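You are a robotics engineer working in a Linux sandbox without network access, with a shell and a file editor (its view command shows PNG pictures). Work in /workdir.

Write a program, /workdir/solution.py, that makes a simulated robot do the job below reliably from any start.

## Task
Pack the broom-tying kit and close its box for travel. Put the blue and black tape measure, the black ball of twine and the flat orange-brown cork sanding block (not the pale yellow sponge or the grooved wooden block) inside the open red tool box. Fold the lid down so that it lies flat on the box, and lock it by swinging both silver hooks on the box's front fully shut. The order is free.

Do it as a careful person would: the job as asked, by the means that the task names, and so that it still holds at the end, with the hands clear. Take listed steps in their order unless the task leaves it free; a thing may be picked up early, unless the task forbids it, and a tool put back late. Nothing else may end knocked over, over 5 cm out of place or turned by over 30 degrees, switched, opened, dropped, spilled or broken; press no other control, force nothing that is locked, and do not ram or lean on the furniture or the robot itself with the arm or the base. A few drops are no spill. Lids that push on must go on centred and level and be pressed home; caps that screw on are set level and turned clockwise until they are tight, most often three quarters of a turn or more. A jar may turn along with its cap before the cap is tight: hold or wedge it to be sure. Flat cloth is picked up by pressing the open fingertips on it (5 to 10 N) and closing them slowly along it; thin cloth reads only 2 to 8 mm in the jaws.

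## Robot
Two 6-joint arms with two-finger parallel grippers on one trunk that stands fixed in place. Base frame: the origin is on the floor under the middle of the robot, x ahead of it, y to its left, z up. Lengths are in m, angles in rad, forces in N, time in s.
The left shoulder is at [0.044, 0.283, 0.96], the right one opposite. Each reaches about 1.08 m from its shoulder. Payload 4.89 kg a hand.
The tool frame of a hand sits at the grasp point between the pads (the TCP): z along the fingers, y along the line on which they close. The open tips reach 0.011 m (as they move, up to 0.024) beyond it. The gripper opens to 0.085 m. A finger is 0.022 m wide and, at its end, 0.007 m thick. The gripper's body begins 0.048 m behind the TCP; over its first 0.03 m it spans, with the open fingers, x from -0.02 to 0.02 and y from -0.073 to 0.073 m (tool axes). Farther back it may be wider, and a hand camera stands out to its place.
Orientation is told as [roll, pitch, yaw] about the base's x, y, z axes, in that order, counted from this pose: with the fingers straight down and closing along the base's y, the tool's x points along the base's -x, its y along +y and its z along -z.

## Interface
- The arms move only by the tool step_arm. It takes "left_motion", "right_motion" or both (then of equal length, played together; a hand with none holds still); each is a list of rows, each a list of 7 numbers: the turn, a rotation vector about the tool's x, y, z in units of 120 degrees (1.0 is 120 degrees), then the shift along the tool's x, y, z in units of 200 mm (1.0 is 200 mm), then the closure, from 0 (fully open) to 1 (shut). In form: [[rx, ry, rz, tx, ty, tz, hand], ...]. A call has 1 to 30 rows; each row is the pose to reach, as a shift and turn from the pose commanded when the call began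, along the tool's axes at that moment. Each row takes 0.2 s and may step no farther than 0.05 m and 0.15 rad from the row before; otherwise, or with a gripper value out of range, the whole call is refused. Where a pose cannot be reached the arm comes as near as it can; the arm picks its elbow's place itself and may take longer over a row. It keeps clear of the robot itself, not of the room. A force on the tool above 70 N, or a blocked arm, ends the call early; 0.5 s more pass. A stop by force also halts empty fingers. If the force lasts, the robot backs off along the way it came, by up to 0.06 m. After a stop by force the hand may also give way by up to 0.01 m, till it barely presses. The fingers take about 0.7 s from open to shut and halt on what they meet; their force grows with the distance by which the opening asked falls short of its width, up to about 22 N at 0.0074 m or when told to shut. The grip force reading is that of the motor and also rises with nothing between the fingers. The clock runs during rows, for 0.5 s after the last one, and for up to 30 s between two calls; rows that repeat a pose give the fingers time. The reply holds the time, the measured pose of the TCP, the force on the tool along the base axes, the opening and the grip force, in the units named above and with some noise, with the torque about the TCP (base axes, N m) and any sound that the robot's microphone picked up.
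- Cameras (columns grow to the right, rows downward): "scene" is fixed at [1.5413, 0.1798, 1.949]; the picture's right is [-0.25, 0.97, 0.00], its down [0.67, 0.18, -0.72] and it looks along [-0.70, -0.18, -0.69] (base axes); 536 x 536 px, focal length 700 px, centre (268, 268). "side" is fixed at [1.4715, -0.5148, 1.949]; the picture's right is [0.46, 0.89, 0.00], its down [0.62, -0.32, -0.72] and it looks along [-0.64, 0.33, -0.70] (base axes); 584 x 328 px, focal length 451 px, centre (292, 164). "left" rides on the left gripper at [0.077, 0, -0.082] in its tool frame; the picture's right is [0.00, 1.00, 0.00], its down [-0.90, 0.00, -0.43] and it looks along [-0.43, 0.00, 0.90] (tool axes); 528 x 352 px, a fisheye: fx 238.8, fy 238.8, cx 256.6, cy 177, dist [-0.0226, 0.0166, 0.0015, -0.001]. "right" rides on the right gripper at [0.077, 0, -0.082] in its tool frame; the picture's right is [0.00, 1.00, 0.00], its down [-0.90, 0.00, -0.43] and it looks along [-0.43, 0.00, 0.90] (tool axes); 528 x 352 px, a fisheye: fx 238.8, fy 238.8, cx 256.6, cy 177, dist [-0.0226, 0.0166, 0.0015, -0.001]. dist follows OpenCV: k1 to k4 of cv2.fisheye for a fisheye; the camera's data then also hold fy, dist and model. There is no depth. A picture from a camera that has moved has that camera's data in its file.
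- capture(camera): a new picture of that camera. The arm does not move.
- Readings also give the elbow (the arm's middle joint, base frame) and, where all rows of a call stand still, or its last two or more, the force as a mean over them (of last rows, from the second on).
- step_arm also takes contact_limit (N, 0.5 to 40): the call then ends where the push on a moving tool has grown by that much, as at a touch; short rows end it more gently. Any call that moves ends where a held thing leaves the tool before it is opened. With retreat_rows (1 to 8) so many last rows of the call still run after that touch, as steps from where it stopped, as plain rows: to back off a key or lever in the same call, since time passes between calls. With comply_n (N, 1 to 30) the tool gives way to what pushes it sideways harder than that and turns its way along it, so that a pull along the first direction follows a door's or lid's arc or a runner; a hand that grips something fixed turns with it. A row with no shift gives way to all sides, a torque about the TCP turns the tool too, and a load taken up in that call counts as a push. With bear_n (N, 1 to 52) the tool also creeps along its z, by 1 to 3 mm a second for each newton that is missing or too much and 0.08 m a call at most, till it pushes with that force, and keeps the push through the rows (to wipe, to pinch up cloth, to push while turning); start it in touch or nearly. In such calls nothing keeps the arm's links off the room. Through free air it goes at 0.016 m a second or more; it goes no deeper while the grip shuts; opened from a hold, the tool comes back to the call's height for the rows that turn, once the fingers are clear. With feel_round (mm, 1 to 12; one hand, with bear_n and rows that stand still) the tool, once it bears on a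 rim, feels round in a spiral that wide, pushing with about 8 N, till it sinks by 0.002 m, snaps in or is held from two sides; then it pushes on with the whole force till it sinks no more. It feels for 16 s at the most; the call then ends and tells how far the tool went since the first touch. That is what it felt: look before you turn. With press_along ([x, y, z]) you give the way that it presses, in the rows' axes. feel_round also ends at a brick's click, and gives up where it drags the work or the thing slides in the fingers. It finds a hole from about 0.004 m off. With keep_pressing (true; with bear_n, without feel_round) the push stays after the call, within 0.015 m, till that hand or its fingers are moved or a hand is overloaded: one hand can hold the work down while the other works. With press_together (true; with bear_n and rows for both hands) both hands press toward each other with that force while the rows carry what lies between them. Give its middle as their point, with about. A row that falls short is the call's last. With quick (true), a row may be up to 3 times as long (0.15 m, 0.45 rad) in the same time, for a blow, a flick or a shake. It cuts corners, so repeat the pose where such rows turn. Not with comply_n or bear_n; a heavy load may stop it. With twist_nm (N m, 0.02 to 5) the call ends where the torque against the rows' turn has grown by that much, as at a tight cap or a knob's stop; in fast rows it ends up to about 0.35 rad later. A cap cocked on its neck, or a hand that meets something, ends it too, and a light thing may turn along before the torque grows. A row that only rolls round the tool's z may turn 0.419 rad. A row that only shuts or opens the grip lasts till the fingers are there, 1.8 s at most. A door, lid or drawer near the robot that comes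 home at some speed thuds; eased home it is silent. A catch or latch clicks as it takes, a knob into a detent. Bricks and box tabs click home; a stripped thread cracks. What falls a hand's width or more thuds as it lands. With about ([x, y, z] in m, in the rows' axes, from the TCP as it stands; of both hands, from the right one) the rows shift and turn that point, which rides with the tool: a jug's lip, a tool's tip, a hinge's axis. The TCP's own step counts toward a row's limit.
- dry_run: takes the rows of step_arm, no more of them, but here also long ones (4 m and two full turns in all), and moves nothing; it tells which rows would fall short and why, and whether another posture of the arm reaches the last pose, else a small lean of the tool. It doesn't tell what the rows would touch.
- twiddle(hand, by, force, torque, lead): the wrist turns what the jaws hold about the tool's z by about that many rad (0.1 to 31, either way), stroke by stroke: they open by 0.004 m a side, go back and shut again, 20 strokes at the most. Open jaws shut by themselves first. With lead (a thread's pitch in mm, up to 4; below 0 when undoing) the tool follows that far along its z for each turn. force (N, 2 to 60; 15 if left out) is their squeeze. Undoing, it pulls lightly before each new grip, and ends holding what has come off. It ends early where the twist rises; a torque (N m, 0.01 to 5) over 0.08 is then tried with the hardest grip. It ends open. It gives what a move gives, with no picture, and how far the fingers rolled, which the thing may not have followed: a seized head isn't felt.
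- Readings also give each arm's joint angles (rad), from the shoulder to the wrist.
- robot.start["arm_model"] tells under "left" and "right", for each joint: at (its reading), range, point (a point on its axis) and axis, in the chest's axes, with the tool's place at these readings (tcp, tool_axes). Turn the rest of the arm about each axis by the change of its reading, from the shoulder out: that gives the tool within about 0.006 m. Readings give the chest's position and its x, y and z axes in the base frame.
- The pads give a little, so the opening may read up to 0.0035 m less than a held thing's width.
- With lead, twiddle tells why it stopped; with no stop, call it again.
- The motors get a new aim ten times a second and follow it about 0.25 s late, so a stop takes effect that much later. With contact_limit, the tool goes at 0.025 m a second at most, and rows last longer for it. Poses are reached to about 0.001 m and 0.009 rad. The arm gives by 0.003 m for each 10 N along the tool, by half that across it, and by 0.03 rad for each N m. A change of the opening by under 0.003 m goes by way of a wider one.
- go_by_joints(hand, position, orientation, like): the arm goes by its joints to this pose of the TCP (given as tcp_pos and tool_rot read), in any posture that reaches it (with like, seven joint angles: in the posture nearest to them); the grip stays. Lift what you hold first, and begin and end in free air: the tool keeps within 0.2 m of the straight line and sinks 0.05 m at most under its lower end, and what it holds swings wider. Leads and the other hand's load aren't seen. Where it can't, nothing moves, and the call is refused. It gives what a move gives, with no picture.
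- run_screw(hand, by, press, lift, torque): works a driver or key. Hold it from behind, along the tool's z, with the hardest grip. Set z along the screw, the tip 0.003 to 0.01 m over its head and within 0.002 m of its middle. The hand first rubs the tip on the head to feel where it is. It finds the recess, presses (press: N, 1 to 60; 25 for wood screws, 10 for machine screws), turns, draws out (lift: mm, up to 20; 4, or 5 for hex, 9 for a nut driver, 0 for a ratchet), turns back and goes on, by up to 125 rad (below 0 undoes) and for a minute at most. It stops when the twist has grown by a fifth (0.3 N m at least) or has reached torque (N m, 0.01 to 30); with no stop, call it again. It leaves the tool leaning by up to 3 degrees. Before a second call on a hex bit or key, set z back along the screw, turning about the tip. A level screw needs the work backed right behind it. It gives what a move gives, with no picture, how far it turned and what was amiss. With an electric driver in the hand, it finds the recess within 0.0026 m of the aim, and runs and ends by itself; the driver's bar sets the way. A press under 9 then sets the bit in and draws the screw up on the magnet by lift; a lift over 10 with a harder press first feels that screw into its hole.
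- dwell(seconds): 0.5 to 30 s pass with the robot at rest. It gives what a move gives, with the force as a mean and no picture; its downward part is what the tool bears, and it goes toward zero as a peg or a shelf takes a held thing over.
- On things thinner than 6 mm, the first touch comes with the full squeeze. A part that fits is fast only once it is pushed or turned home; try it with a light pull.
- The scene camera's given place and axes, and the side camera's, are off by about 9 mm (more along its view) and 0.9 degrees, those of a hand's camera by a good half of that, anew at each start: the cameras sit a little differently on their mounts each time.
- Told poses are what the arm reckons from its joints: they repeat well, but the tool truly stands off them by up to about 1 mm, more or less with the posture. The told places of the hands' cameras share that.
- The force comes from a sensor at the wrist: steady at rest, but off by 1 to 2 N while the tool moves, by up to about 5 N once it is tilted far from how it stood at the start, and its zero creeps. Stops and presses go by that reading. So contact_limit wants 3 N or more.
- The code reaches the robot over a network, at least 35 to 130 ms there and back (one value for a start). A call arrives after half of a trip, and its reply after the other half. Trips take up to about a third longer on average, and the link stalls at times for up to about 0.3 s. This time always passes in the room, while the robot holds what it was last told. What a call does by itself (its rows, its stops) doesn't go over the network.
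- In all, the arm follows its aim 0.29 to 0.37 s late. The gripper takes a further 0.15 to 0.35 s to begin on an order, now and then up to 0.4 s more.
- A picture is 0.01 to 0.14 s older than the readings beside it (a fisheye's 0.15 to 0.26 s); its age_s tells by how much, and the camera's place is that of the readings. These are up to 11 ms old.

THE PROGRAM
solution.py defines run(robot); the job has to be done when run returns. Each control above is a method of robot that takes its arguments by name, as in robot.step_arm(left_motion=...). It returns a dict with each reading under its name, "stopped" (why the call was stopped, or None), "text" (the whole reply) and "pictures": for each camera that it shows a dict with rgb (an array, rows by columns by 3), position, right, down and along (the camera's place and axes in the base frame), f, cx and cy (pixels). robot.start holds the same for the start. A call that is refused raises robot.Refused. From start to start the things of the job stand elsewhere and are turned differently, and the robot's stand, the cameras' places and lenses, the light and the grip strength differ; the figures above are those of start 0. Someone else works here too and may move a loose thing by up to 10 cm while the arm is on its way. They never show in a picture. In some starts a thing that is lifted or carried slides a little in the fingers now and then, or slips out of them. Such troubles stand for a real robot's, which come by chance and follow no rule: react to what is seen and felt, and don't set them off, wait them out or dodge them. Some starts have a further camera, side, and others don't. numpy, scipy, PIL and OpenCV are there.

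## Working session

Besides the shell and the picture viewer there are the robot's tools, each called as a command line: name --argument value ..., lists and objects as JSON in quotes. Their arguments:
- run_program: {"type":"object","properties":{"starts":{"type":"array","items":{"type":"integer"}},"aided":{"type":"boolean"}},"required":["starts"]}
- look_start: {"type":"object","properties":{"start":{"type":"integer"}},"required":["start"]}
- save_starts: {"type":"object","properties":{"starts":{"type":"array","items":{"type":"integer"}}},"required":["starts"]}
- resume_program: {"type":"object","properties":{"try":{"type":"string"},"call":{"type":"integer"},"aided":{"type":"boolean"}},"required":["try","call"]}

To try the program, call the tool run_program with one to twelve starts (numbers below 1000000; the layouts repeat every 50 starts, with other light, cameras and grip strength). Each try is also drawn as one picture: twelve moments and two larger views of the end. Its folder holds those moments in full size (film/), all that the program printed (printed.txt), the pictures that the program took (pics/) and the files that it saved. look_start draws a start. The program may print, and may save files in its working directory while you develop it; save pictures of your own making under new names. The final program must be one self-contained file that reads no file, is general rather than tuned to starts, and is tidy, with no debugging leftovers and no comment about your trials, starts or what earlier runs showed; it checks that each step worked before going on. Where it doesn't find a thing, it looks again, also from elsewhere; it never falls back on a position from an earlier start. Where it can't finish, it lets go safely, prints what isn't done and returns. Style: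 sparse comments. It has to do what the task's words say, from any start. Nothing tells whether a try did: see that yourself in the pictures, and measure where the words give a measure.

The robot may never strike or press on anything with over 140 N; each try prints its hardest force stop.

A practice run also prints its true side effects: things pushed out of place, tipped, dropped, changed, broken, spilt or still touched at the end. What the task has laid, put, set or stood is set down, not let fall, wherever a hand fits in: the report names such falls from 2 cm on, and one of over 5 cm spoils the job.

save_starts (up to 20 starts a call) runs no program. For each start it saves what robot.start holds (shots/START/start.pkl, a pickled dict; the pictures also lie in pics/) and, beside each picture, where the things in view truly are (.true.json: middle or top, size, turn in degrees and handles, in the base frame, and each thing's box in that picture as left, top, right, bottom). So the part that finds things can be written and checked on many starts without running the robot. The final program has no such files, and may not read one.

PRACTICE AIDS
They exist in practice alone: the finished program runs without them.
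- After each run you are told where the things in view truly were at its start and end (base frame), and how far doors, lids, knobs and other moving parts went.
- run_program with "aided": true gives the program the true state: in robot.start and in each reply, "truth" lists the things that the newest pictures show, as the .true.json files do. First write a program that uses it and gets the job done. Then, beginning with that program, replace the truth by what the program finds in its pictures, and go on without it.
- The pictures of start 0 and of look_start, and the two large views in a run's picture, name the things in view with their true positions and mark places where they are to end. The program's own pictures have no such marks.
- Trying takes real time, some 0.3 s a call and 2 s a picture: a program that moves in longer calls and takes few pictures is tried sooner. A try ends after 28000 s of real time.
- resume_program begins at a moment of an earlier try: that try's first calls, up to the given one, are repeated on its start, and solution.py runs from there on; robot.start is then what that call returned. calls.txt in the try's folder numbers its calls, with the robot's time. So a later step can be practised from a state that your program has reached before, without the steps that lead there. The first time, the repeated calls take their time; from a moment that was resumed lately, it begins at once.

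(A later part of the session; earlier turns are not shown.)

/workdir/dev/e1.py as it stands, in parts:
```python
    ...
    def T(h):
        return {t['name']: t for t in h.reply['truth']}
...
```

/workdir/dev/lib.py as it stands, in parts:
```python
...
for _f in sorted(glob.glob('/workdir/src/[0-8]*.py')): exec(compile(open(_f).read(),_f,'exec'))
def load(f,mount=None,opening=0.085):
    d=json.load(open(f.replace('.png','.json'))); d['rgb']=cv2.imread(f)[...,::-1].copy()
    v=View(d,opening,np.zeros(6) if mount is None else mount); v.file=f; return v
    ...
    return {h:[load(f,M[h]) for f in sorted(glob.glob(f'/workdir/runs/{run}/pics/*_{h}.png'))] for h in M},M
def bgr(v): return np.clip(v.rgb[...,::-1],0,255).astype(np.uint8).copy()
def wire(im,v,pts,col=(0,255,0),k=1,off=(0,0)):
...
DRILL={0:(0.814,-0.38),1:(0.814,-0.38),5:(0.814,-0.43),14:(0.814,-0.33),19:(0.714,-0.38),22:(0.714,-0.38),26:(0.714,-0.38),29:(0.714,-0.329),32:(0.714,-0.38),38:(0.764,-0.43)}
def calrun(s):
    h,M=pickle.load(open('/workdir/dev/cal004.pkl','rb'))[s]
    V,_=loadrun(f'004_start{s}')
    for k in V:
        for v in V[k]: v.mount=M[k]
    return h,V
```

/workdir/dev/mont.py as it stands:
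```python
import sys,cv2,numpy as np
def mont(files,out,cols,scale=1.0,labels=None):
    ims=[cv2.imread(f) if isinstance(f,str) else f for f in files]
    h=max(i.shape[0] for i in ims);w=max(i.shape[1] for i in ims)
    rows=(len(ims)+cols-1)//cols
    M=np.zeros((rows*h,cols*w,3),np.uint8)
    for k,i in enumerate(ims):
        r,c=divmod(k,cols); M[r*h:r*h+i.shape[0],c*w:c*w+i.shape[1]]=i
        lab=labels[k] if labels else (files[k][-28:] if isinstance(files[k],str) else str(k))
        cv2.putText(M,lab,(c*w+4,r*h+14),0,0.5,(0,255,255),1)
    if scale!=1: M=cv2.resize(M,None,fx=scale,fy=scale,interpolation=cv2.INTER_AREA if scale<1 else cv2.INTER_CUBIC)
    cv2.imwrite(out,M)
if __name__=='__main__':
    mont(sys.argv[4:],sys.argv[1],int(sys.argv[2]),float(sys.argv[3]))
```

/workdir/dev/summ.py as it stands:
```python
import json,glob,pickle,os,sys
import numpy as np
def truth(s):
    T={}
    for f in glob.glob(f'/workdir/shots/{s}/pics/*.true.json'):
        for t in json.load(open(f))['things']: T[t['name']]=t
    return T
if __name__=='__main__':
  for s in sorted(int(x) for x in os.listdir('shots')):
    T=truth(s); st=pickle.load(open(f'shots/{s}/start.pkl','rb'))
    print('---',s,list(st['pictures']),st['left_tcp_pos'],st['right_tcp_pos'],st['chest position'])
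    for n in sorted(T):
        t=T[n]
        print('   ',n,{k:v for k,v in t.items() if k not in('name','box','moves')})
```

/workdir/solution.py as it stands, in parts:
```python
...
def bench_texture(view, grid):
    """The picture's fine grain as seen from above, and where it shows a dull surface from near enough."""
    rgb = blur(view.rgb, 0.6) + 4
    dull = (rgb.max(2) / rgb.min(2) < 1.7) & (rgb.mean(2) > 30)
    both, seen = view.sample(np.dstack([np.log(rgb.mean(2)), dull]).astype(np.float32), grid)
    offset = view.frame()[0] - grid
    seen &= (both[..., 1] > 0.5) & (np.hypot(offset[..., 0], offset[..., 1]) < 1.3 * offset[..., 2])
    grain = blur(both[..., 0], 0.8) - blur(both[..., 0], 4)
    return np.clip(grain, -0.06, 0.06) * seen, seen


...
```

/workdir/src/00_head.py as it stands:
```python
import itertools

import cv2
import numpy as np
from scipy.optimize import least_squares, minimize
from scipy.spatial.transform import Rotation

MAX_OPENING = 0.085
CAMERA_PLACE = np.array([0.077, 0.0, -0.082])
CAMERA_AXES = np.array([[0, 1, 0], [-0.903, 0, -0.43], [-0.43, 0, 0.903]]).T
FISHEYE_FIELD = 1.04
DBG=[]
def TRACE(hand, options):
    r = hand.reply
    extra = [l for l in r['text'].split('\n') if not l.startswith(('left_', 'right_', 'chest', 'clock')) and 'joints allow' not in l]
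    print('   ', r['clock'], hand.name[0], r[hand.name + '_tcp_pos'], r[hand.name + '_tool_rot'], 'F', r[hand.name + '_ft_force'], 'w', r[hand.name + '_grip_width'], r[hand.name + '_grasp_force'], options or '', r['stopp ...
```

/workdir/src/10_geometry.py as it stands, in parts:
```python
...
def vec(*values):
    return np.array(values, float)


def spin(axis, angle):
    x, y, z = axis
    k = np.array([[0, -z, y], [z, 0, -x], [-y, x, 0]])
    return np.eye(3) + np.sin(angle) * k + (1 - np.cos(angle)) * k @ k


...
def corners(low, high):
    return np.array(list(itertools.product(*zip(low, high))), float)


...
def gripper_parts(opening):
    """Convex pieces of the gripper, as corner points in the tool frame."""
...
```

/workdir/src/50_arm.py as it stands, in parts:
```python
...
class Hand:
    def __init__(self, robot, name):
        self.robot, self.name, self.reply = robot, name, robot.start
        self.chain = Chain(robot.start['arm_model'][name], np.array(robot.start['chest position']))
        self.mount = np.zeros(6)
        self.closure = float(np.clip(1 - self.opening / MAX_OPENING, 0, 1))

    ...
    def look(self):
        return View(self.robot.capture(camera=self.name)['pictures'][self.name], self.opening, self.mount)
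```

View /workdir/view/a.png

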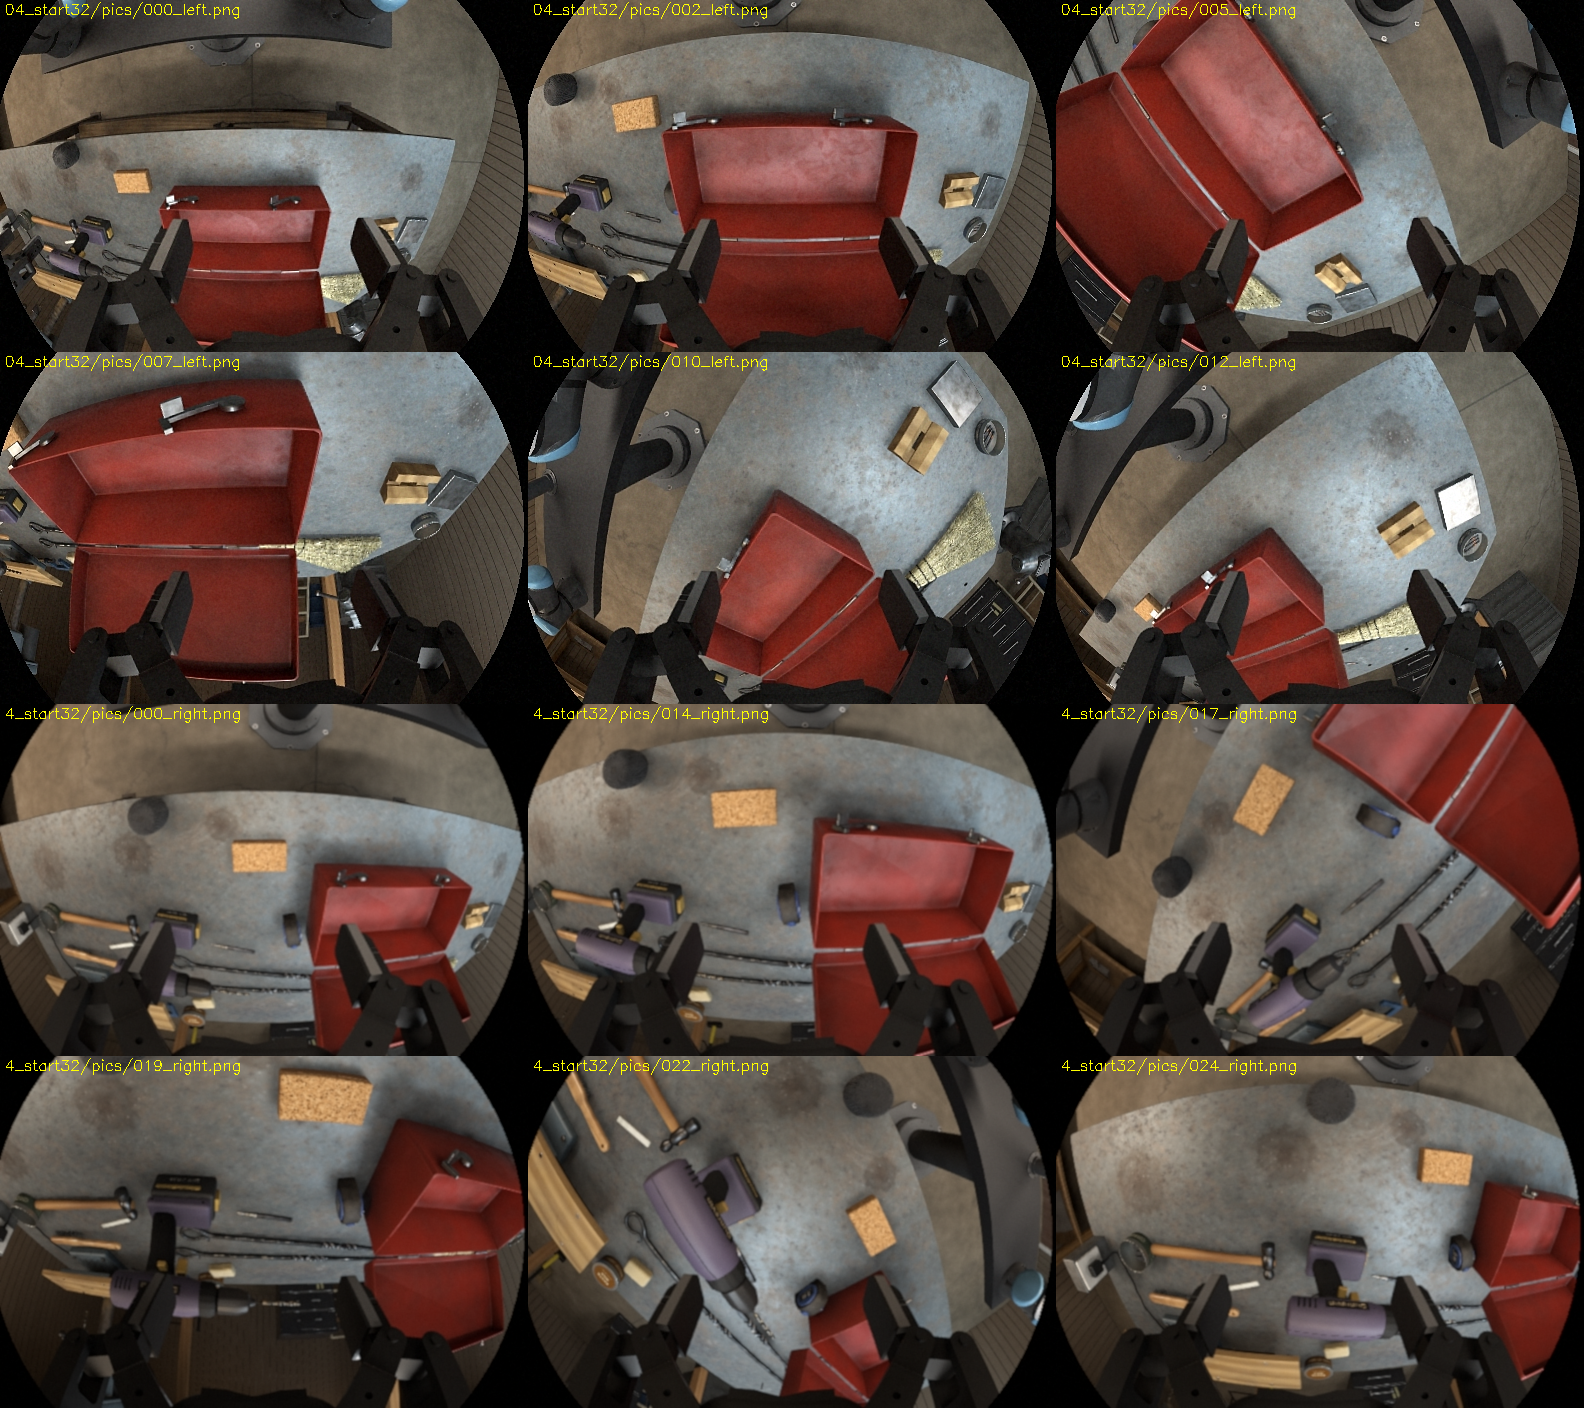

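```bash
cd /workdir; cat > src/20_camera.py <<'EOF'
# ---------------------------------------------------------------- cameras

class Camera:
    """What is learnt about a hand camera: how it sits on its mount (shift, turn), and the bench's tone in it."""

    def __init__(self):
        self.mount = np.zeros(6)
        self.neutral = np.zeros(3, np.float32)


class View:
    """One picture of a hand camera."""

    def __init__(self, picture, opening, camera):
        self.camera = camera
        self.rgb = np.asarray(picture['rgb']).astype(np.float32)
        self.told_place = np.array(picture['position'], float)
        axes = np.array([picture[k] for k in ('right', 'down', 'along')], float).T
        self.told_axes = Rotation.from_matrix(axes).as_matrix()
        self.focal = vec(picture['f'], picture.get('fy', picture['f']))
        self.centre = vec(picture['cx'], picture['cy']) - 0.5
        self.dist = np.array(picture['dist'], float)
        self.free = self._unobstructed(opening)
        self.update()

    def update(self):
        self.place, self.axes = self.frame(self.camera.mount)
        r, g, b = np.log(blur(self.rgb, 0.8) + 6).transpose(2, 0, 1)
        # Brightness, red over green and green over blue, all counted from the bench's.
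        self.tone = np.dstack([(r + g + b) / 3, r - g, g - b]) - self.camera.neutral

    def frame(self, mount):
        return (self.told_place + self.told_axes @ mount[:3],
                self.told_axes @ Rotation.from_rotvec(mount[3:]).as_matrix())

    def _bend(self, angle):
        a2, k = angle * angle, self.dist
        return 1 + a2 * (k[0] + a2 * (k[1] + a2 * (k[2] + a2 * k[3])))

    def _pixels(self, local):
        r = np.maximum(np.hypot(local[..., 0], local[..., 1]), 1e-9)
        angle = np.minimum(np.arctan2(r, local[..., 2]), 1.6)
        return local[..., :2] * (angle * self._bend(angle) / r)[..., None] * self.focal + self.centre

    def _unobstructed(self, opening):
        rows, cols = np.indices(self.rgb.shape[:2])
        free = np.hypot(cols - self.centre[0], rows - self.centre[1]) < self.focal[0] * FISHEYE_FIELD
        hand = np.zeros(free.shape, np.uint8)
        for part in gripper_parts(opening):
            pixels = self._pixels((part - CAMERA_PLACE) @ CAMERA_AXES)
            cv2.fillConvexPoly(hand, cv2.convexHull(np.round(pixels).astype(np.int32)), 1)
        return (free & (grow(hand, 12) == 0)).astype(np.uint8)

    def project(self, points):
        return self._pixels((points - self.place) @ self.axes)

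    def rays(self, points):
        """Directions to the points in the camera's own axes."""
        return (points - self.place) @ self.axes

    def read(self, image, pixels):
        """Values of an image at the pixels (rows by columns by 2), and which of them are in sight."""
        pixels = pixels.astype(np.float32)
        return (cv2.remap(image, pixels, None, cv2.INTER_LINEAR),
                cv2.remap(self.free, pixels, None, cv2.INTER_NEAREST) > 0)

    def sample(self, image, points):
        return self.read(image, self.project(points))

    def outline(self, points, count):
        """Pixels evenly round the outline of a convex body, and the outward direction at each."""
        local = self.rays(points)
        ahead = unit(local.sum(0))
        across = unit(vec(ahead[2], 0, -ahead[0]))
        plane = np.array([across, cross(ahead, across)])
        flat = local @ plane.T / np.maximum(local @ ahead, 0.01)[:, None]
        hull = cv2.convexHull(flat.astype(np.float32))[:, 0]
        hull = np.vstack([hull, hull[:1]])
        run = np.r_[0, np.hypot(*np.diff(hull, axis=0).T).cumsum()]
        at = (np.arange(count) + vec(0.45, 0.55)[:, None]) * run[-1] / count
        a, b = self._pixels(np.dstack([np.interp(at, run, c) for c in hull.T]) @ plane + ahead)
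        normals = (b - a)[:, ::-1] * (1, -1)
        return (a + b) / 2, normals / (np.hypot(*normals.T)[:, None] + 1e-9)


def grow(mask, radius):
    disc = cv2.getStructuringElement(cv2.MORPH_ELLIPSE, (2 * radius + 1,) * 2)
    return cv2.dilate(mask.astype(np.uint8), disc)


def blur(image, sigma):
    return cv2.GaussianBlur(image.astype(np.float32), (0, 0), sigma)


def plane_grid(low, high, height, step):
    xs, ys = np.meshgrid(np.arange(low[0], high[0], step), np.arange(low[1], high[1], step), indexing='ij')
    return np.dstack([xs, ys, np.full_like(xs, height)])
EOF
cat > src/25_calib.py <<'EOF'
# ---------------------------------------------------------------- calibration on the bench's texture

def bench_texture(view, grid):
    """The picture's fine grain as seen from above, and where it shows a dull surface from near enough."""
    rgb = blur(view.rgb, 0.6) + 4
    dull = (rgb.max(2) / rgb.min(2) < 1.7) & (rgb.mean(2) > 30)
    both, seen = view.sample(np.dstack([np.log(rgb.mean(2)), dull]).astype(np.float32), grid)
    offset = view.place - grid
    seen &= (both[..., 1] > 0.5) & (np.hypot(offset[..., 0], offset[..., 1]) < 1.3 * offset[..., 2])
    grain = blur(both[..., 0], 0.8) - blur(both[..., 0], 4)
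    return np.clip(grain, -0.06, 0.06) * seen, seen


def bench_height(views):
    """The height at which the pictures agree best."""
    def agreement(height):
        grid = plane_grid(*WORK_AREA, height, 0.005)
        maps = [bench_texture(view, grid) for view in views]
        return sum((a * b).sum() / (np.sqrt((a[in_b] ** 2).sum() * (b[in_a] ** 2).sum()) + 0.5)
                   for (a, in_a), (b, in_b) in itertools.combinations(maps, 2))
    return max(np.arange(0.7, 1.0, 0.005), key=agreement)


def peak_offset(three):
    return 0.5 * (three[0] - three[2]) / min(three[0] - 2 * three[1] + three[2], -1e-9)


def bench_matches(views, height, reach):
    """For each pair of pictures, the rays that meet the same patches of the bench."""
    step, half = 0.002, 12
    grid = plane_grid(*WORK_AREA, height, step)
    maps = [bench_texture(view, grid) for view in views]
    clear = [cv2.blur(seen.astype(np.float32), (2 * half + 1,) * 2) > 0.97 for _, seen in maps]
    edge, found = half + reach, []
    for a, b in itertools.combinations(range(len(views)), 2):
        points, shifts = [], []
        for i, j in edge + 16 * np.argwhere((clear[a] & clear[b])[edge:-edge:16, edge:-edge:16]):
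            score = cv2.matchTemplate(maps[b][0][i - edge:i + edge + 1, j - edge:j + edge + 1],
                                      maps[a][0][i - half:i + half + 1, j - half:j + half + 1],
                                      cv2.TM_CCOEFF_NORMED)
            r, c = np.unravel_index(score.argmax(), score.shape)
            if score[r, c] > 0.5 and min(r, c) > 0 and max(r, c) < 2 * reach:
                points.append(grid[i, j])
                shifts.append(step * vec(r - reach + peak_offset(score[r - 1:r + 2, c]),
                                         c - reach + peak_offset(score[r, c - 1:c + 2]), 0))
        if len(points) >= 4:
            found.append((a, views[a].rays(np.array(points)), b, views[b].rays(np.add(points, shifts))))
    return found


def calibrate(views, cameras):
    """Learns the cameras' mounts and tones. Returns the bench's height and how many patches of it agree."""
    def gaps(x, matches):
        frames = [view.frame(x[:-1].reshape(-1, 6)[cameras.index(view.camera)]) for view in views]

        def landing(k, rays):
            place, rays = frames[k][0], rays @ frames[k][1].T
            return place[:2] + rays[:, :2] * (x[-1] - place[2]) / rays[:, 2:]
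        return np.concatenate([landing(a, rays_a) - landing(b, rays_b) for a, rays_a, b, rays_b in matches])

    prior = np.tile([0.005] * 3 + [0.01] * 3, len(cameras))
    x = np.r_[np.concatenate([camera.mount for camera in cameras]), bench_height(views[::2])]
    for reach, scale in ((12, 0.002), (4, 0.0006)):
        matches = bench_matches(views, x[-1], reach)
        if not matches:
            return x[-1], 0
        x = least_squares(lambda x: np.r_[gaps(x, matches).ravel() / scale, x[:-1] / prior],
                          x, loss='cauchy', x_scale=0.005).x
        for camera, mount in zip(cameras, x[:-1].reshape(-1, 6)):
            camera.mount = mount
        for view in views:
            view.update()

    grid = plane_grid(*WORK_AREA, x[-1], 0.005)
    for camera in cameras:
        tones = np.vstack([view.sample(view.tone, grid)[0][bench_texture(view, grid)[1]]
                           for view in views if view.camera is camera])
        # Glare only ever turns the bench bluer.
        camera.neutral = camera.neutral + np.float32([np.median(tones[:, 0]), *np.percentile(tones[:, 1:], 70, axis=0)])
    for view in views:
        view.update()
    return x[-1], int((np.linalg.norm(gaps(x, matches), axis=1) < 0.0012).sum())
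EOF
python3 - <<'EOF'
import re
p='/workdir/src/00_head.py'; s=open(p).read()
s=s.replace("FISHEYE_FIELD = 1.04\n","FISHEYE_FIELD = 1.04\nWORK_AREA = ((0.35, -0.8), (1.0, 0.8))\n")
open(p,'w').write(s)
p='/workdir/src/10_geometry.py'; s=open(p).read()
s=s.replace('''def spin(axis''','''def unit(v):
    return v / np.sqrt(v @ v)


def cross(a, b):
    return vec(a[1] * b[2] - a[2] * b[1], a[2] * b[0] - a[0] * b[2], a[0] * b[1] - a[1] * b[0])


def spin(axis''')
open(p,'w').write(s)
p='/workdir/src/50_arm.py'; s=open(p).read()
s=s.replace("self.mount = np.zeros(6)","self.camera = Camera()").replace("self.opening, self.mount)","self.opening, self.camera)")
open(p,'w').write(s)
p='/workdir/dev/lib.py'; s=open(p).read()
a=s.index('def load(');b=s.index('def bgr(')
s=s[:a]+'''def load(f,camera=None,opening=0.085):
    d=json.load(open(f.replace('.png','.json'))); d['rgb']=cv2.imread(f)[...,::-1].copy()
    v=View(d,opening,camera or Camera()); v.file=f; return v
def loadrun(run):
    M={h:Camera() for h in('left','right')}
    return {h:[load(f,M[h]) for f in sorted(glob.glob(f'/workdir/runs/{run}/pics/*_{h}.png'))] for h in M},M
'''+s[b:]
a=s.index('def calrun(')
s=s[:a]+'''def calrun(s,run='004'):
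    V,M=loadrun(f'{run}_start{s}'); f=f'/workdir/dev/cal/{run}_{s}.pkl'
    if not os.path.exists(f):
        t=time.time(); h,n=calibrate(V['left'][1:6]+V['right'][1:6],[M['left'],M['right']])
        print('cal',s,round(h,4),n,round(time.time()-t,1),M['left'].neutral.round(2),M['right'].neutral.round(2))
        pickle.dump((h,{k:(M[k].mount,M[k].neutral) for k in M}),open(f,'wb'))
    h,d=pickle.load(open(f,'rb'))
    for k in V:
        M[k].mount,M[k].neutral=d[k]
        for v in V[k]: v.update()
    return h,V
S4=[0,1,5,14,19,22,26,29,32,38]
def draw(im,v,pts,col=(0,255,0),k=1,off=(0,0)):
    p,n=v.outline(pts,80); p=(p-off+0.5)*k-0.5
    for q in p: cv2.circle(im,tuple(np.round(q*8).astype(int)),4,col,-1,cv2.LINE_AA,3)
'''
open(p,'w').write(s)
EOF
mkdir -p dev/cal; cat > dev/t1.py <<'EOF'
from lib import *
for s in S4: calrun(s)
EOF
cd dev; python3 t1.py
```

```text
cal 0 0.8605 1211 16.3 [4.89 0.02 0.08] [4.68 0.06 0.08]
cal 1 0.8604 1079 14.8 [4.85 0.04 0.08] [4.64 0.07 0.09]
cal 5 0.8598 1373 15.3 [4.88 0.04 0.04] [4.62 0.08 0.05]
cal 14 0.8613 1073 16.0 [4.8  0.02 0.08] [4.67 0.01 0.08]
cal 19 0.8603 1490 16.2 [4.93 0.04 0.03] [4.69 0.04 0.08]
cal 22 0.8607 1583 15.6 [4.9  0.02 0.02] [4.79 0.02 0.04]
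cal 26 0.8613 1051 16.5 [ 4.8  -0.   -0.01] [ 4.58 -0.05 -0.02]
cal 29 0.8592 1135 17.2 [4.99 0.04 0.06] [ 4.82 -0.    0.05]
cal 32 0.861 1191 15.5 [4.89 0.03 0.06] [4.68 0.07 0.08]
cal 38 0.86 1556 14.3 [4.87 0.01 0.07] [4.78 0.08 0.09]
```

```bash
cd /workdir; cat > src/30_things.py <<'EOF'
# ---------------------------------------------------------------- the things' shapes

def rod(start, end, radius):
    """Corner points of a round rod along x."""
    angles = np.arange(12) * np.pi / 6
    return np.array([(x, radius * np.cos(a), radius * np.sin(a)) for x in (start, end) for a in angles])


class Form:
    """One way in which a thing can rest. `grips` lists (direction of closing, height of the grasp point)."""

    def __init__(self, points, grips, tipped=None, round_=False):
        points = points if tipped is None else points @ spin(tipped, np.pi / 2).T
        low, high = points.min(0), points.max(0)
        self.points = points - vec((low[0] + high[0]) / 2, (low[1] + high[1]) / 2, low[2])
        self.size, self.grips, self.round, self.tipped = high - low, grips, round_, tipped is not None


BLOCK = corners((-0.055, -0.031, 0), (0.055, 0.031, 0.03))
TAPE = np.array([(x, y, z) for y in (-0.0155, 0.0155) for x, z in
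                 [(-0.035, 0), (0.035, 0)] + [(0.036 * np.cos(a), 0.031 + 0.036 * np.sin(a))
                                              for a in np.linspace(0, np.pi, 11)]])
BALL = np.array([(r * np.cos(a), r * np.sin(a), 0.035 + side * z) for a in np.arange(20) * np.pi / 10
                 for r, z in ((0.0365, 0.006), (0.034, 0.02), (0.03, 0.03), (0.025, 0.035)) for side in (1, -1)])
LENGTHWISE, CROSSWISE = 0.0, np.pi / 2

FORMS = {
    'sanding block': [Form(BLOCK, [(CROSSWISE, 0.022)]),
                      Form(BLOCK, [(CROSSWISE, 0.04)], tipped=X),
                      Form(BLOCK, [(LENGTHWISE, 0.085)], tipped=Y)],
    'tape measure': [Form(TAPE, [(CROSSWISE, 0.038), (LENGTHWISE, 0.027)]),
                     Form(TAPE, [(LENGTHWISE, 0.022), (CROSSWISE, 0.022)], tipped=X)],
    'ball of twine': [Form(BALL, [(a, 0.034) for a in np.arange(12) * np.pi / 12], round_=True),
                      Form(BALL, [(LENGTHWISE, 0.036), (CROSSWISE, 0.036)], tipped=X)],
}

# The box's frame: under the middle of its bottom, x toward the hinge.
BOX_HALF = vec(0.1, 0.2)
BOX_HEIGHT, BOX_WALL, BOX_FLOOR = 0.12, 0.004, 0.004
BOX_BODY = corners((*-BOX_HALF, 0), (*BOX_HALF, BOX_HEIGHT))
HINGE, LID_LENGTH, LID_DEPTH, LID_OPEN = vec(0.102, 0, 0.12), 0.202, 0.045, np.radians(105)
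LID = corners((-LID_LENGTH, -0.2, 0), (-0.002, 0.2, LID_DEPTH))
HOOK_PIVOTS, HOOK_OPEN = (vec(-0.106, -0.12, 0.085), vec(-0.106, 0.12, 0.085)), np.radians(60)

# The cordless drill that stands among the things; its frame is on the bench, x along the bit.
DRILL_AXIS = vec(0, 0, 0.198)
DRILL_HOUSING = rod(-0.0755, 0.055, 0.029) + DRILL_AXIS
DRILL_CHUCK = np.vstack([rod(0.055, 0.077, 0.025), rod(0.077, 0.125, 0.021)]) + DRILL_AXIS
DRILL_BIT = rod(0.125, 0.2, 0.004) + DRILL_AXIS
DRILL_GRIP = corners((-0.035, -0.017, 0.068), (0.035, 0.017, 0.175))
DRILL_BATTERY = np.vstack([corners((-0.048, -0.038, 0), (0.06, 0.038, 0.048)),
                           corners((-0.045, -0.034, 0.048), (0.052, 0.034, 0.068))])


class Spot:
    """Where a thing stands: a place and a turn about the vertical."""

    def __init__(self, x, y, yaw, z):
        self.place, self.yaw, self.axes = vec(x, y, z), yaw, spin(Z, yaw)

    def out(self, points):
        return points @ self.axes.T + self.place

    def into(self, points):
        return (points - self.place) @ self.axes


def swung_lid(points, angle):
    return HINGE + points @ spin(Y, angle).T


class Solid:
    """A convex body, kept as the planes that touch it from 26 sides."""
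    SIDES = np.array([unit(vec(*side)) for side in itertools.product((-1, 0, 1), repeat=3) if any(side)])

    def __init__(self, points, axes=np.eye(3), radius=0.0):
        self.normals = self.SIDES @ axes.T
        self.offsets = (points @ self.normals.T).max(0) + radius


def distances(solids, points):
    """From each point to the nearest solid; negative inside one."""
    normals = np.concatenate([solid.normals for solid in solids]).astype(np.float32)
    offsets = np.concatenate([solid.offsets for solid in solids]).astype(np.float32)
    beyond = normals @ points.reshape(-1, 3).T.astype(np.float32) - offsets[:, None]
    return beyond.reshape(len(solids), len(Solid.SIDES), -1).max(1).min(0).reshape(points.shape[:-1])


def box_solids(box, lid_angle):
    (x, y), w = BOX_HALF, BOX_WALL
    walls = [corners((x - w, -y, 0), (x, y, BOX_HEIGHT)), corners((-x, y - w, 0), (x, y, BOX_HEIGHT))]
    parts = walls + [wall * (-1, -1, 1) for wall in walls] + [corners((-x, -y, 0), (x, y, BOX_FLOOR))]
    parts += [pivot + corners((-0.022, -0.065, -0.012), (0.006, 0.012, 0.04)) for pivot in HOOK_PIVOTS]
    lid = Solid(box.out(swung_lid(LID, lid_angle)), box.axes @ spin(Y, lid_angle))
    return [Solid(box.out(part), box.axes) for part in parts] + [lid]


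def drill_solids(drill):
    parts = (DRILL_HOUSING, DRILL_CHUCK, DRILL_BIT, DRILL_GRIP, DRILL_BATTERY)
    return [Solid(drill.out(part), drill.axes, 0.003) for part in parts] if drill else []
EOF
cat > src/40_finding.py <<'EOF'
# ---------------------------------------------------------------- finding things in the pictures

def ramp(values, low, high):
    return np.clip((values - low) / (high - low), 0, 1)


def redness(tone):
    return ramp(tone[..., 1], 0.2, 0.5) * ramp(tone[..., 2] - 0.5 * tone[..., 1], 0.1, -0.05)


def purpleness(tone):
    return ramp(tone[..., 1] - tone[..., 2], 0.1, 0.2) * ramp(tone[..., 2], -0.05, -0.12) * ramp(tone[..., 1], 0.35, 0.25)


def corkness(tone):
    return ramp(tone[..., 1] + tone[..., 2], 0.15, 0.4) * ramp(tone[..., 2], 0.05, 0.2) * ramp(tone[..., 0], -0.5, -0.1)


def blueness(tone):
    return ramp(-tone[..., 1] - tone[..., 2], 0.25, 0.55) * ramp(-tone[..., 2], 0.12, 0.3)


def darkness(tone):
    return ramp(-tone[..., 0], 0.15, 0.9) * ramp(tone[..., 1], 0.3, 0.15)


def drop_in(measure):
    return lambda inside, outside: measure(inside) - measure(outside)


def soften(step, scale):
    return step / (np.abs(step) + scale)


def dark_edge(inside, outside):
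    step = outside - inside
    colour = np.abs(step[..., 1]) * redness(outside) + np.maximum(step[..., 1] + step[..., 2] - 0.1, 0) * 0.5
    return soften(step[..., 0] * (1 - redness(outside)) + colour, 0.15) * (1 - redness(inside))


def cork_edge(inside, outside):
    step = inside - outside
    return soften(step[..., 2] + step[..., 1] * (1 - 2 * redness(outside)) + 0.2 * np.abs(step[..., 0]), 0.15)


def edge_score(views, bodies, width, count=48):
    """How well the outlines of the bodies, each (points, edge measure), lie on edges in the pictures."""
    total, seen = 0.0, 0.0
    for points, measure in bodies:
        tones, in_sight = [], []
        for view in views:
            pixels, normals = view.outline(points, count)
            tone, free = view.read(view.tone, np.array([pixels - width * normals, pixels + width * normals]))
            tones.append(tone)
            in_sight.append(free.all(0))
        in_sight = np.concatenate(in_sight)
        total += measure(*np.concatenate(tones, 1))[in_sight].sum()
        seen += in_sight.sum()
    return total / (seen + 0.25 * count * len(bodies))


def fit(views, bodies, start, stages, turns=True):
    """Moves a spot till the bodies' outlines lie on edges. `stages` lists (edge width in pixels, step in m)."""
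    span = max(np.abs(points[:, :2]).max() for points, _ in bodies)
    x, z, n = vec(*start.place[:2], start.yaw * span), start.place[2], 3 if turns else 2

    def spot(part):
        return Spot(*part[:2], part[2] / span if turns else 0.0, z)

    def misfit(part, width):
        at = spot(part)
        return -edge_score(views, [(at.out(points), measure) for points, measure in bodies], width)

    for width, step in stages:
        best = minimize(misfit, x[:n], (width,), 'Nelder-Mead', options=dict(
            initial_simplex=x[:n] + step * np.vstack([np.zeros(n), np.eye(n)]), xatol=step / 10, fatol=1, maxfev=80))
        x[:n] = best.x
    return spot(x), -best.fun


def consensus(views, measure, grid):
    """At each point of the grid, how strongly the pictures that show it agree on the measure."""
    total, count = 0.0, 0.0
    for view in views:
        tone, seen = view.sample(view.tone, grid)
        total, count = total + measure(tone) * seen, count + seen
    return total / np.maximum(count, min(2, len(views)))


def peaks(score, grid, radius, floor, most):
    top = (score >= cv2.dilate(score, np.ones((2 * radius + 1,) * 2))) & (score > floor)
    return grid[top][np.argsort(-score[top])][:most]


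def box_bodies(lid_angle):
    return [(BOX_BODY, drop_in(redness)), (swung_lid(LID, lid_angle), drop_in(redness))]


def find_box(views, bench, lid_angle):
    grid = plane_grid(*WORK_AREA, bench + BOX_HEIGHT / 2, 0.005)
    count, labels, stats, _ = cv2.connectedComponentsWithStats((consensus(views, redness, grid) > 0.75).astype(np.uint8))
    if count < 2:
        return None, 0.0
    points = grid[labels == 1 + stats[1:, cv2.CC_STAT_AREA].argmax()]
    x, y = np.percentile(points[:, 0], 3) + BOX_HALF[0], np.median(points[:, 1])
    return max((fit(views, box_bodies(lid_angle), Spot(x, y, yaw, bench), ((12, 0.02), (4, 0.005), (1.5, 0.002)))
                for yaw in (-0.25, 0, 0.25)), key=lambda found: found[1])


def find_drill(views, bench):
    grid = plane_grid(*WORK_AREA, bench + DRILL_AXIS[2], 0.005)
    bodies = [(DRILL_HOUSING, drop_in(purpleness)), (DRILL_CHUCK, dark_edge), (DRILL_BATTERY, dark_edge)]
    found = [fit(views, bodies, Spot(x, y, yaw, bench), ((6, 0.015), (3, 0.005)))
             for x, y, _ in peaks(blur(consensus(views, purpleness, grid), 5), grid, 15, 0.15, 1)
             for yaw in np.arange(8) * np.pi / 4]
    return max(found, key=lambda found: found[1], default=(None, 0.0))
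EOF
cat > dev/t2.py <<'EOF'
from lib import *
ims=[]
for s in S4:
    h,V=calrun(s); T=truth(s); t=time.time()
    b,sc=find_box(V['left'][1:]+V['right'][1:],h,LID_OPEN); t1=time.time()
    d,sd=find_drill(V['right'][1:],h)
    tb=T['tool box']
    print(s,'box',((b.place[:2]-tb['centre'][:2]+(0.002,0))*1000).round(1),round(np.degrees(b.yaw),1),tb['yaw']+90,round(sc,2),round(t1-t,1),'drill',((d.place[:2]-DRILL[s])*1000).round(1),round(np.degrees(d.yaw),1),round(sd,2),round(time.time()-t1,1))
    if s in (0,26):
        for v in (V['left'][1],V['right'][1],V['right'][4]):
            im=bgr(v)
            for p,_ in box_bodies(LID_OPEN): draw(im,v,b.out(p))
            for p in (DRILL_HOUSING,DRILL_CHUCK,DRILL_BATTERY): draw(im,v,d.out(p))
            ims.append(im)
            ims.append((np.dstack([np.maximum(purpleness(v.tone),darkness(v.tone)*.5),corkness(v.tone),np.maximum(redness(v.tone),purpleness(v.tone))])*255).astype(np.uint8))
mont(ims,'/workdir/view/a.png',4,0.75)
EOF
cd dev; python3 t2.py
```

```text
0 box [2.9 3.8] -0.5 0.0 0.56 1.4 drill [-0.   1.4] 80.9 0.48 2.2
1 box [1.3 2.2] -0.0 0.0 0.6 2.0 drill [ 1.3 -1.5] 79.8 0.49 3.2
5 box [4.5 0.7] 0.1 0.0 0.67 1.7 drill [ 2.7 -2.5] 83.4 0.47 2.3
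14 box [3.8 5. ] -0.4 0.0 0.53 1.7 drill [2.3 1.8] 80.7 0.47 3.3
19 box [3.2 2.3] -0.1 0.0 0.6 1.1 drill [ 1.6 -0.2] 81.6 0.46 1.8
22 box [3.6 4. ] -1.3 -1.0 0.5 1.4 drill [ 4.1 -1.6] 82.0 0.43 1.9
26 box [2.4 0.5] -0.3 0.0 0.59 1.3 drill [ 0.2 -2.2] 81.6 0.44 1.6
29 box [3.2 3.5] -2.8 -3.0 0.59 2.0 drill [ 2.8 -0.6] 82.9 0.49 2.7
32 box [0.8 4. ] -0.4 0.0 0.45 2.0 drill [2.  2.3] 81.2 0.44 3.0
38 box [4.4 2.2] -2.5 -2.0 0.61 1.3 drill [0.7 1.3] 82.5 0.45 1.6
```

View /workdir/view/a.png

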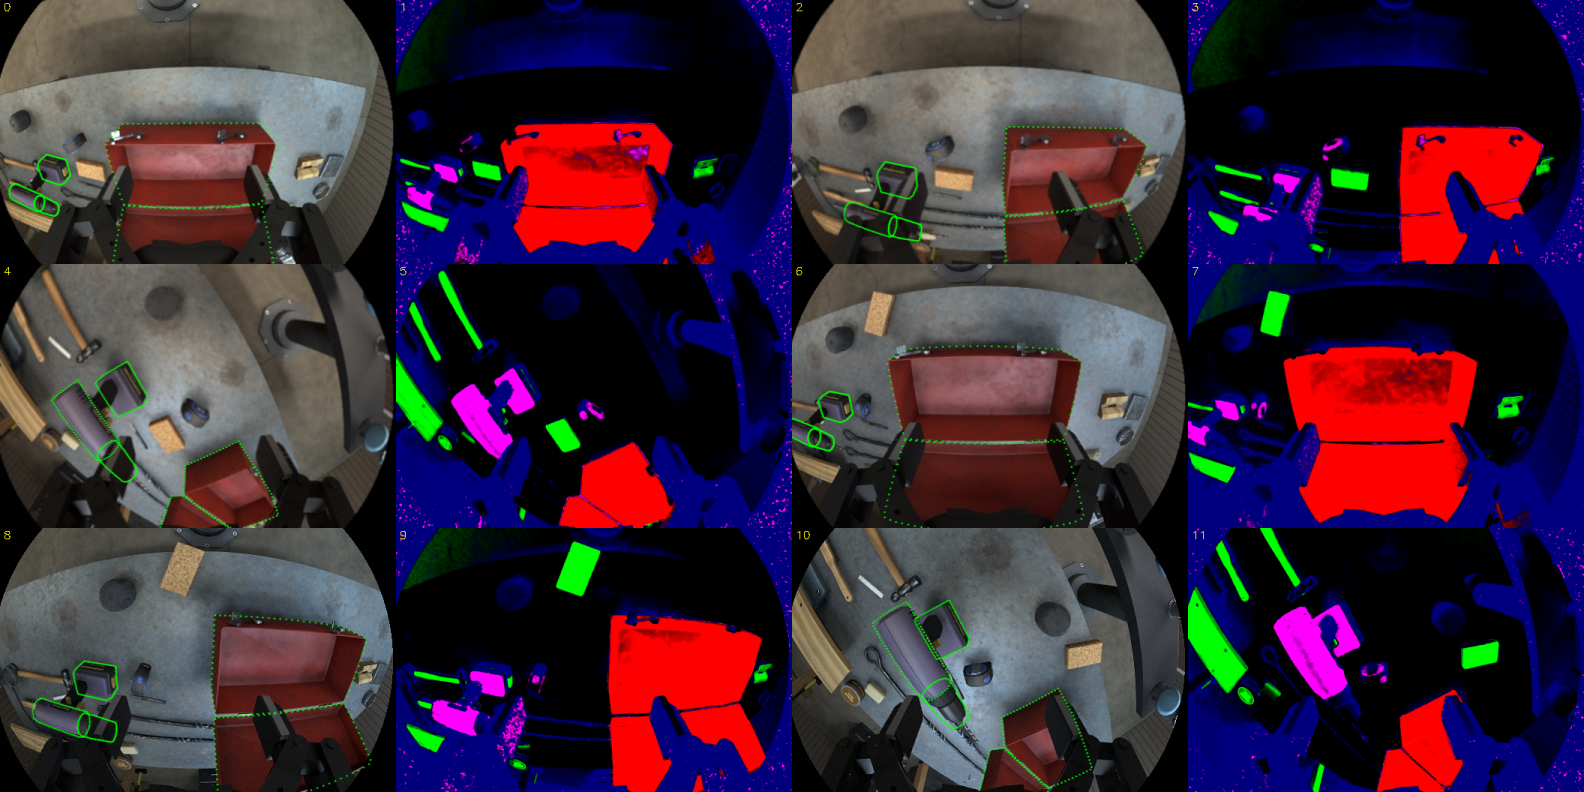

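```bash
cd /workdir/dev; cat > t3.py <<'EOF'
from lib import *
# per-edge offsets at the true pose: where does the rg profile cross its midpoint
for s in (0,14,22,32,5):
    h,V=calrun(s); T=truth(s); tb=T['tool box']
    b=Spot(tb['centre'][0]-0.002,tb['centre'][1],np.radians(tb['yaw']+90),0.86)
    out={}
    for hand in V:
      for i,v in enumerate(V[hand][1:]):
        for name,P in (('body',BOX_BODY),('lid',swung_lid(LID,LID_OPEN))):
          W=b.out(P); c=v.project(W.mean(0))
          for a in range(8):
            for bit in (1,2,4):
                if a&bit: continue
                pts=np.linspace(W[a],W[a|bit],30)[4:-4]; p=v.project(pts); t=np.gradient(p,axis=0); n=t[:,::-1]*(1,-1); n/=np.linalg.norm(n,axis=1)[:,None]
                if ((p-c)*n).sum()<0: n=-n
                d=np.arange(-7,7.1,.5); tone,seen=v.read(v.tone,p[None]+d[:,None,None]*n[None]); ok=seen.all(0)&(tone[0,:,1]>0.45)&(tone[-1,:,1]<0.25)
                if ok.sum()<10: continue
                prof=tone[:,ok,1].mean(1); mid=(prof[:3].mean()+prof[-3:].mean())/2; k=np.argmax(prof<mid); off=d[k-1]+.5*(prof[k-1]-mid)/(prof[k-1]-prof[k])
                out.setdefault((name,tuple(((P[a]+P[a|bit])/2).round(2))),[]).append(f"{hand[0]}{i}:{off*np.linalg.norm(pts.mean(0)-v.place)/238*1000:.1f}")
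    print(s)
    for k in sorted(out): print('  ',k[0],[float(x) for x in k[1]],' '.join(out[k]))
EOF
python3 t3.py | head -60
```

```text
0
   body [-0.1, -0.2, 0.06] l2:-4.7 r0:1.7 r1:2.4
   body [-0.1, 0.0, 0.0] l0:-4.3 l1:-3.0 l2:-3.4 l3:-4.3 r0:-3.3 r2:-4.3 r4:-5.4
   body [-0.1, 0.2, 0.06] l0:-8.1 l1:-7.5 l2:-5.4 r0:-5.8
   body [0.0, -0.2, 0.0] r0:-4.9 r1:-3.6 r2:-4.6 r3:-5.0 r4:-5.6
   body [0.0, -0.2, 0.12] l1:-1.3 l2:-1.8 r0:3.4 r1:3.6
   body [0.0, 0.2, 0.0] l3:-6.3 l4:-5.5
   body [0.0, 0.2, 0.12] l1:-5.1 l2:-3.8 r0:-4.4 r2:-2.9
   body [0.1, -0.2, 0.06] r0:-4.5 r1:-4.0 r2:-6.3 r3:-8.0
   body [0.1, 0.2, 0.06] l2:7.7 l4:-4.3
   lid [0.12, -0.2, 0.12] r1:-1.9
   lid [0.12, 0.2, 0.12] l2:-8.3
   lid [0.13, -0.2, 0.22] r1:2.0
   lid [0.13, 0.2, 0.22] l2:-3.3 r2:-2.9
   lid [0.17, -0.2, 0.21] r1:-2.5
   lid [0.17, 0.2, 0.21] l2:2.0
   lid [0.18, 0.2, 0.31] r2:3.2
14
   body [-0.1, -0.2, 0.06] l2:-4.4
   body [-0.1, 0.0, 0.0] l0:-4.7 l1:-3.3 l2:-4.1 l3:-4.2 l4:-5.4 r0:-4.5 r2:-5.8 r4:-5.9
   body [-0.1, 0.2, 0.06] l0:-8.6 l1:-7.5 l2:-6.9 l3:0.7 r0:-6.5
   body [0.0, -0.2, 0.0] r0:-4.6 r1:-4.4 r2:-4.9 r3:-4.8 r4:-4.8
   body [0.0, -0.2, 0.12] l1:-0.4 l2:0.2
   body [0.0, 0.2, 0.0] l3:-7.8 l4:-7.4
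   body [0.0, 0.2, 0.12] l1:-5.1 l2:-4.2 r0:-3.5
   body [0.1, -0.2, 0.06] r0:-5.7 r1:-5.4 r2:-6.1
   body [0.1, 0.2, 0.06] l3:-7.1 l4:-6.7
   lid [0.12, -0.2, 0.12] r1:-5.6
   lid [0.12, 0.2, 0.12] l2:-9.0 l3:-8.7
   lid [0.13, -0.2, 0.22] r1:6.0
   lid [0.13, 0.2, 0.22] l2:-1.0 r2:-3.7
   lid [0.17, -0.2, 0.21] r1:-4.6
   lid [0.17, 0.2, 0.21] l2:10.4
22
   body [-0.1, -0.2, 0.06] l2:-3.6 r1:0.0 r4:5.5
   body [-0.1, 0.0, 0.0] l0:-2.9 l1:-3.1 l2:-2.7 l3:-4.1 l4:-4.9 r0:-5.2 r2:-4.6 r4:-5.8
   body [-0.1, 0.2, 0.06] l0:-4.6 l1:-4.6 l2:-3.9 r0:-6.5
   body [0.0, -0.2, 0.0] r0:-4.4 r1:-4.3 r2:-5.2 r3:-5.5 r4:-6.1
   body [0.0, -0.2, 0.12] l1:-2.5 l2:0.6
   body [0.0, 0.2, 0.0] l3:-4.0 l4:-4.7
   body [0.0, 0.2, 0.12] l0:-1.6 l1:-1.1 l2:-0.6 r0:-1.7
   body [0.1, -0.2, 0.06] r0:-4.7 r1:-5.2 r2:-5.5 r4:-7.7
   body [0.1, 0.2, 0.06] l3:-2.7 l4:-4.0
   lid [0.12, -0.2, 0.12] l1:8.4 r0:-5.3 r1:-4.8 r2:-8.0
   lid [0.12, 0.2, 0.12] l2:-8.5 l3:-3.6 l4:-7.0
   lid [0.13, -0.2, 0.22] l1:-3.5
   lid [0.13, 0.2, 0.22] r0:-3.7
   lid [0.17, -0.2, 0.21] r1:-4.1
32
   body [-0.1, -0.2, 0.06] l0:-9.4 r0:5.5 r1:-4.8 r4:3.8
   body [-0.1, 0.0, 0.0] l0:-4.3 l1:-4.5 l2:-2.5 l3:-10.3 r0:-4.1 r2:-3.7 r4:-5.1
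   body [-0.1, 0.2, 0.06] l0:-5.5 l1:-3.5 l2:-5.9 r0:-5.0
   body [0.0, -0.2, 0.0] r0:-4.8 r1:-4.1 r2:-4.7 r4:-5.5
   body [0.0, -0.2, 0.12] l0:-0.0 l1:-0.9 l2:-0.8 r0:3.9 r1:5.4
   body [0.0, 0.2, 0.0] l3:-5.9 l4:-5.9
   body [0.0, 0.2, 0.12] l0:-4.3 l1:-3.9 l2:-4.1 r0:-3.2
   body [0.1, -0.2, 0.06] r0:-5.0 r1:-4.6 r2:-6.4 r3:-6.6 r4:-8.2
   body [0.1, 0.2, 0.06] l3:-6.4 l4:-6.5
   lid [0.12, -0.2, 0.12] r0:-4.6 r1:-4.0 r2:-5.4 r4:-7.5
   lid [0.12, 0.2, 0.12] l4:-7.8
```

```bash
cd /workdir; python3 - <<'EOF'
p='/workdir/src/30_things.py'; s=open(p).read()
s=s.replace('''class Form:''','''def tray(depth):
    """Corner points of the box's body or lid: a rim at z = 0, and rounded edges at the given depth."""
    radius, angles = 0.013, np.linspace(0, np.pi / 2, 4)
    rings = [(radius, 0)] + [(radius * np.cos(a), depth - np.sign(depth) * radius * (1 - np.sin(a))) for a in angles]
    return np.array([(*((BOX_HALF - radius + r * vec(np.cos(a), np.sin(a))) * sides), z)
                     for r, z in rings for a in angles for sides in itertools.product((-1, 1), repeat=2)])


class Form:''')
s=s.replace("BOX_BODY = corners((*-BOX_HALF, 0), (*BOX_HALF, BOX_HEIGHT))","BOX_BODY = tray(-BOX_HEIGHT) + BOX_HEIGHT * Z")
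s=s.replace("LID = corners((-LID_LENGTH, -0.2, 0), (-0.002, 0.2, LID_DEPTH))","LID = tray(LID_DEPTH) - HINGE[0] * X")
open(p,'w').write(s)
p='/workdir/src/40_finding.py'; s=open(p).read()
s=s.replace('''def cork_edge''','''def red_edge(inside, outside):
    return soften(inside[..., 1] - outside[..., 1], 0.6) * redness(inside)


def cork_edge''')
s=s.replace("return [(BOX_BODY, drop_in(redness)), (swung_lid(LID, lid_angle), drop_in(redness))]","return [(BOX_BODY, red_edge), (swung_lid(LID, lid_angle), red_edge)]")
open(p,'w').write(s)
EOF
cd dev; python3 t2.py;  python3 t3.py >/dev/null
```

```text
0 box [0.1 1. ] -0.4 0.0 0.3 1.4 drill [-0.   1.4] 80.9 0.48 2.2
1 box [-1.9 -1.4] 0.2 0.0 0.33 1.6 drill [ 1.3 -1.5] 79.8 0.49 2.1
5 box [-0.1 -0.5] 0.4 0.0 0.34 1.5 drill [ 2.7 -2.5] 83.4 0.47 1.8
14 box [0.1 0.1] -0.5 0.0 0.28 1.3 drill [2.3 1.8] 80.7 0.47 1.7
19 box [2.4 0.8] -0.2 0.0 0.33 1.5 drill [ 1.6 -0.2] 81.6 0.46 1.6
22 box [0.3 0.5] -1.1 -1.0 0.3 1.3 drill [ 4.1 -1.6] 82.0 0.43 1.6
26 box [ 0.6 -0.8] -0.4 0.0 0.32 2.3 drill [ 0.2 -2.2] 81.6 0.44 2.8
29 box [0.6 1.2] -2.5 -3.0 0.3 1.2 drill [ 2.8 -0.6] 82.9 0.49 1.7
32 box [-0.4  1.7] -0.2 0.0 0.27 1.2 drill [2.  2.3] 81.2 0.44 1.7
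38 box [-0.1 -0.6] -2.4 -2.0 0.33 1.3 drill [0.7 1.3] 82.5 0.45 1.6
```

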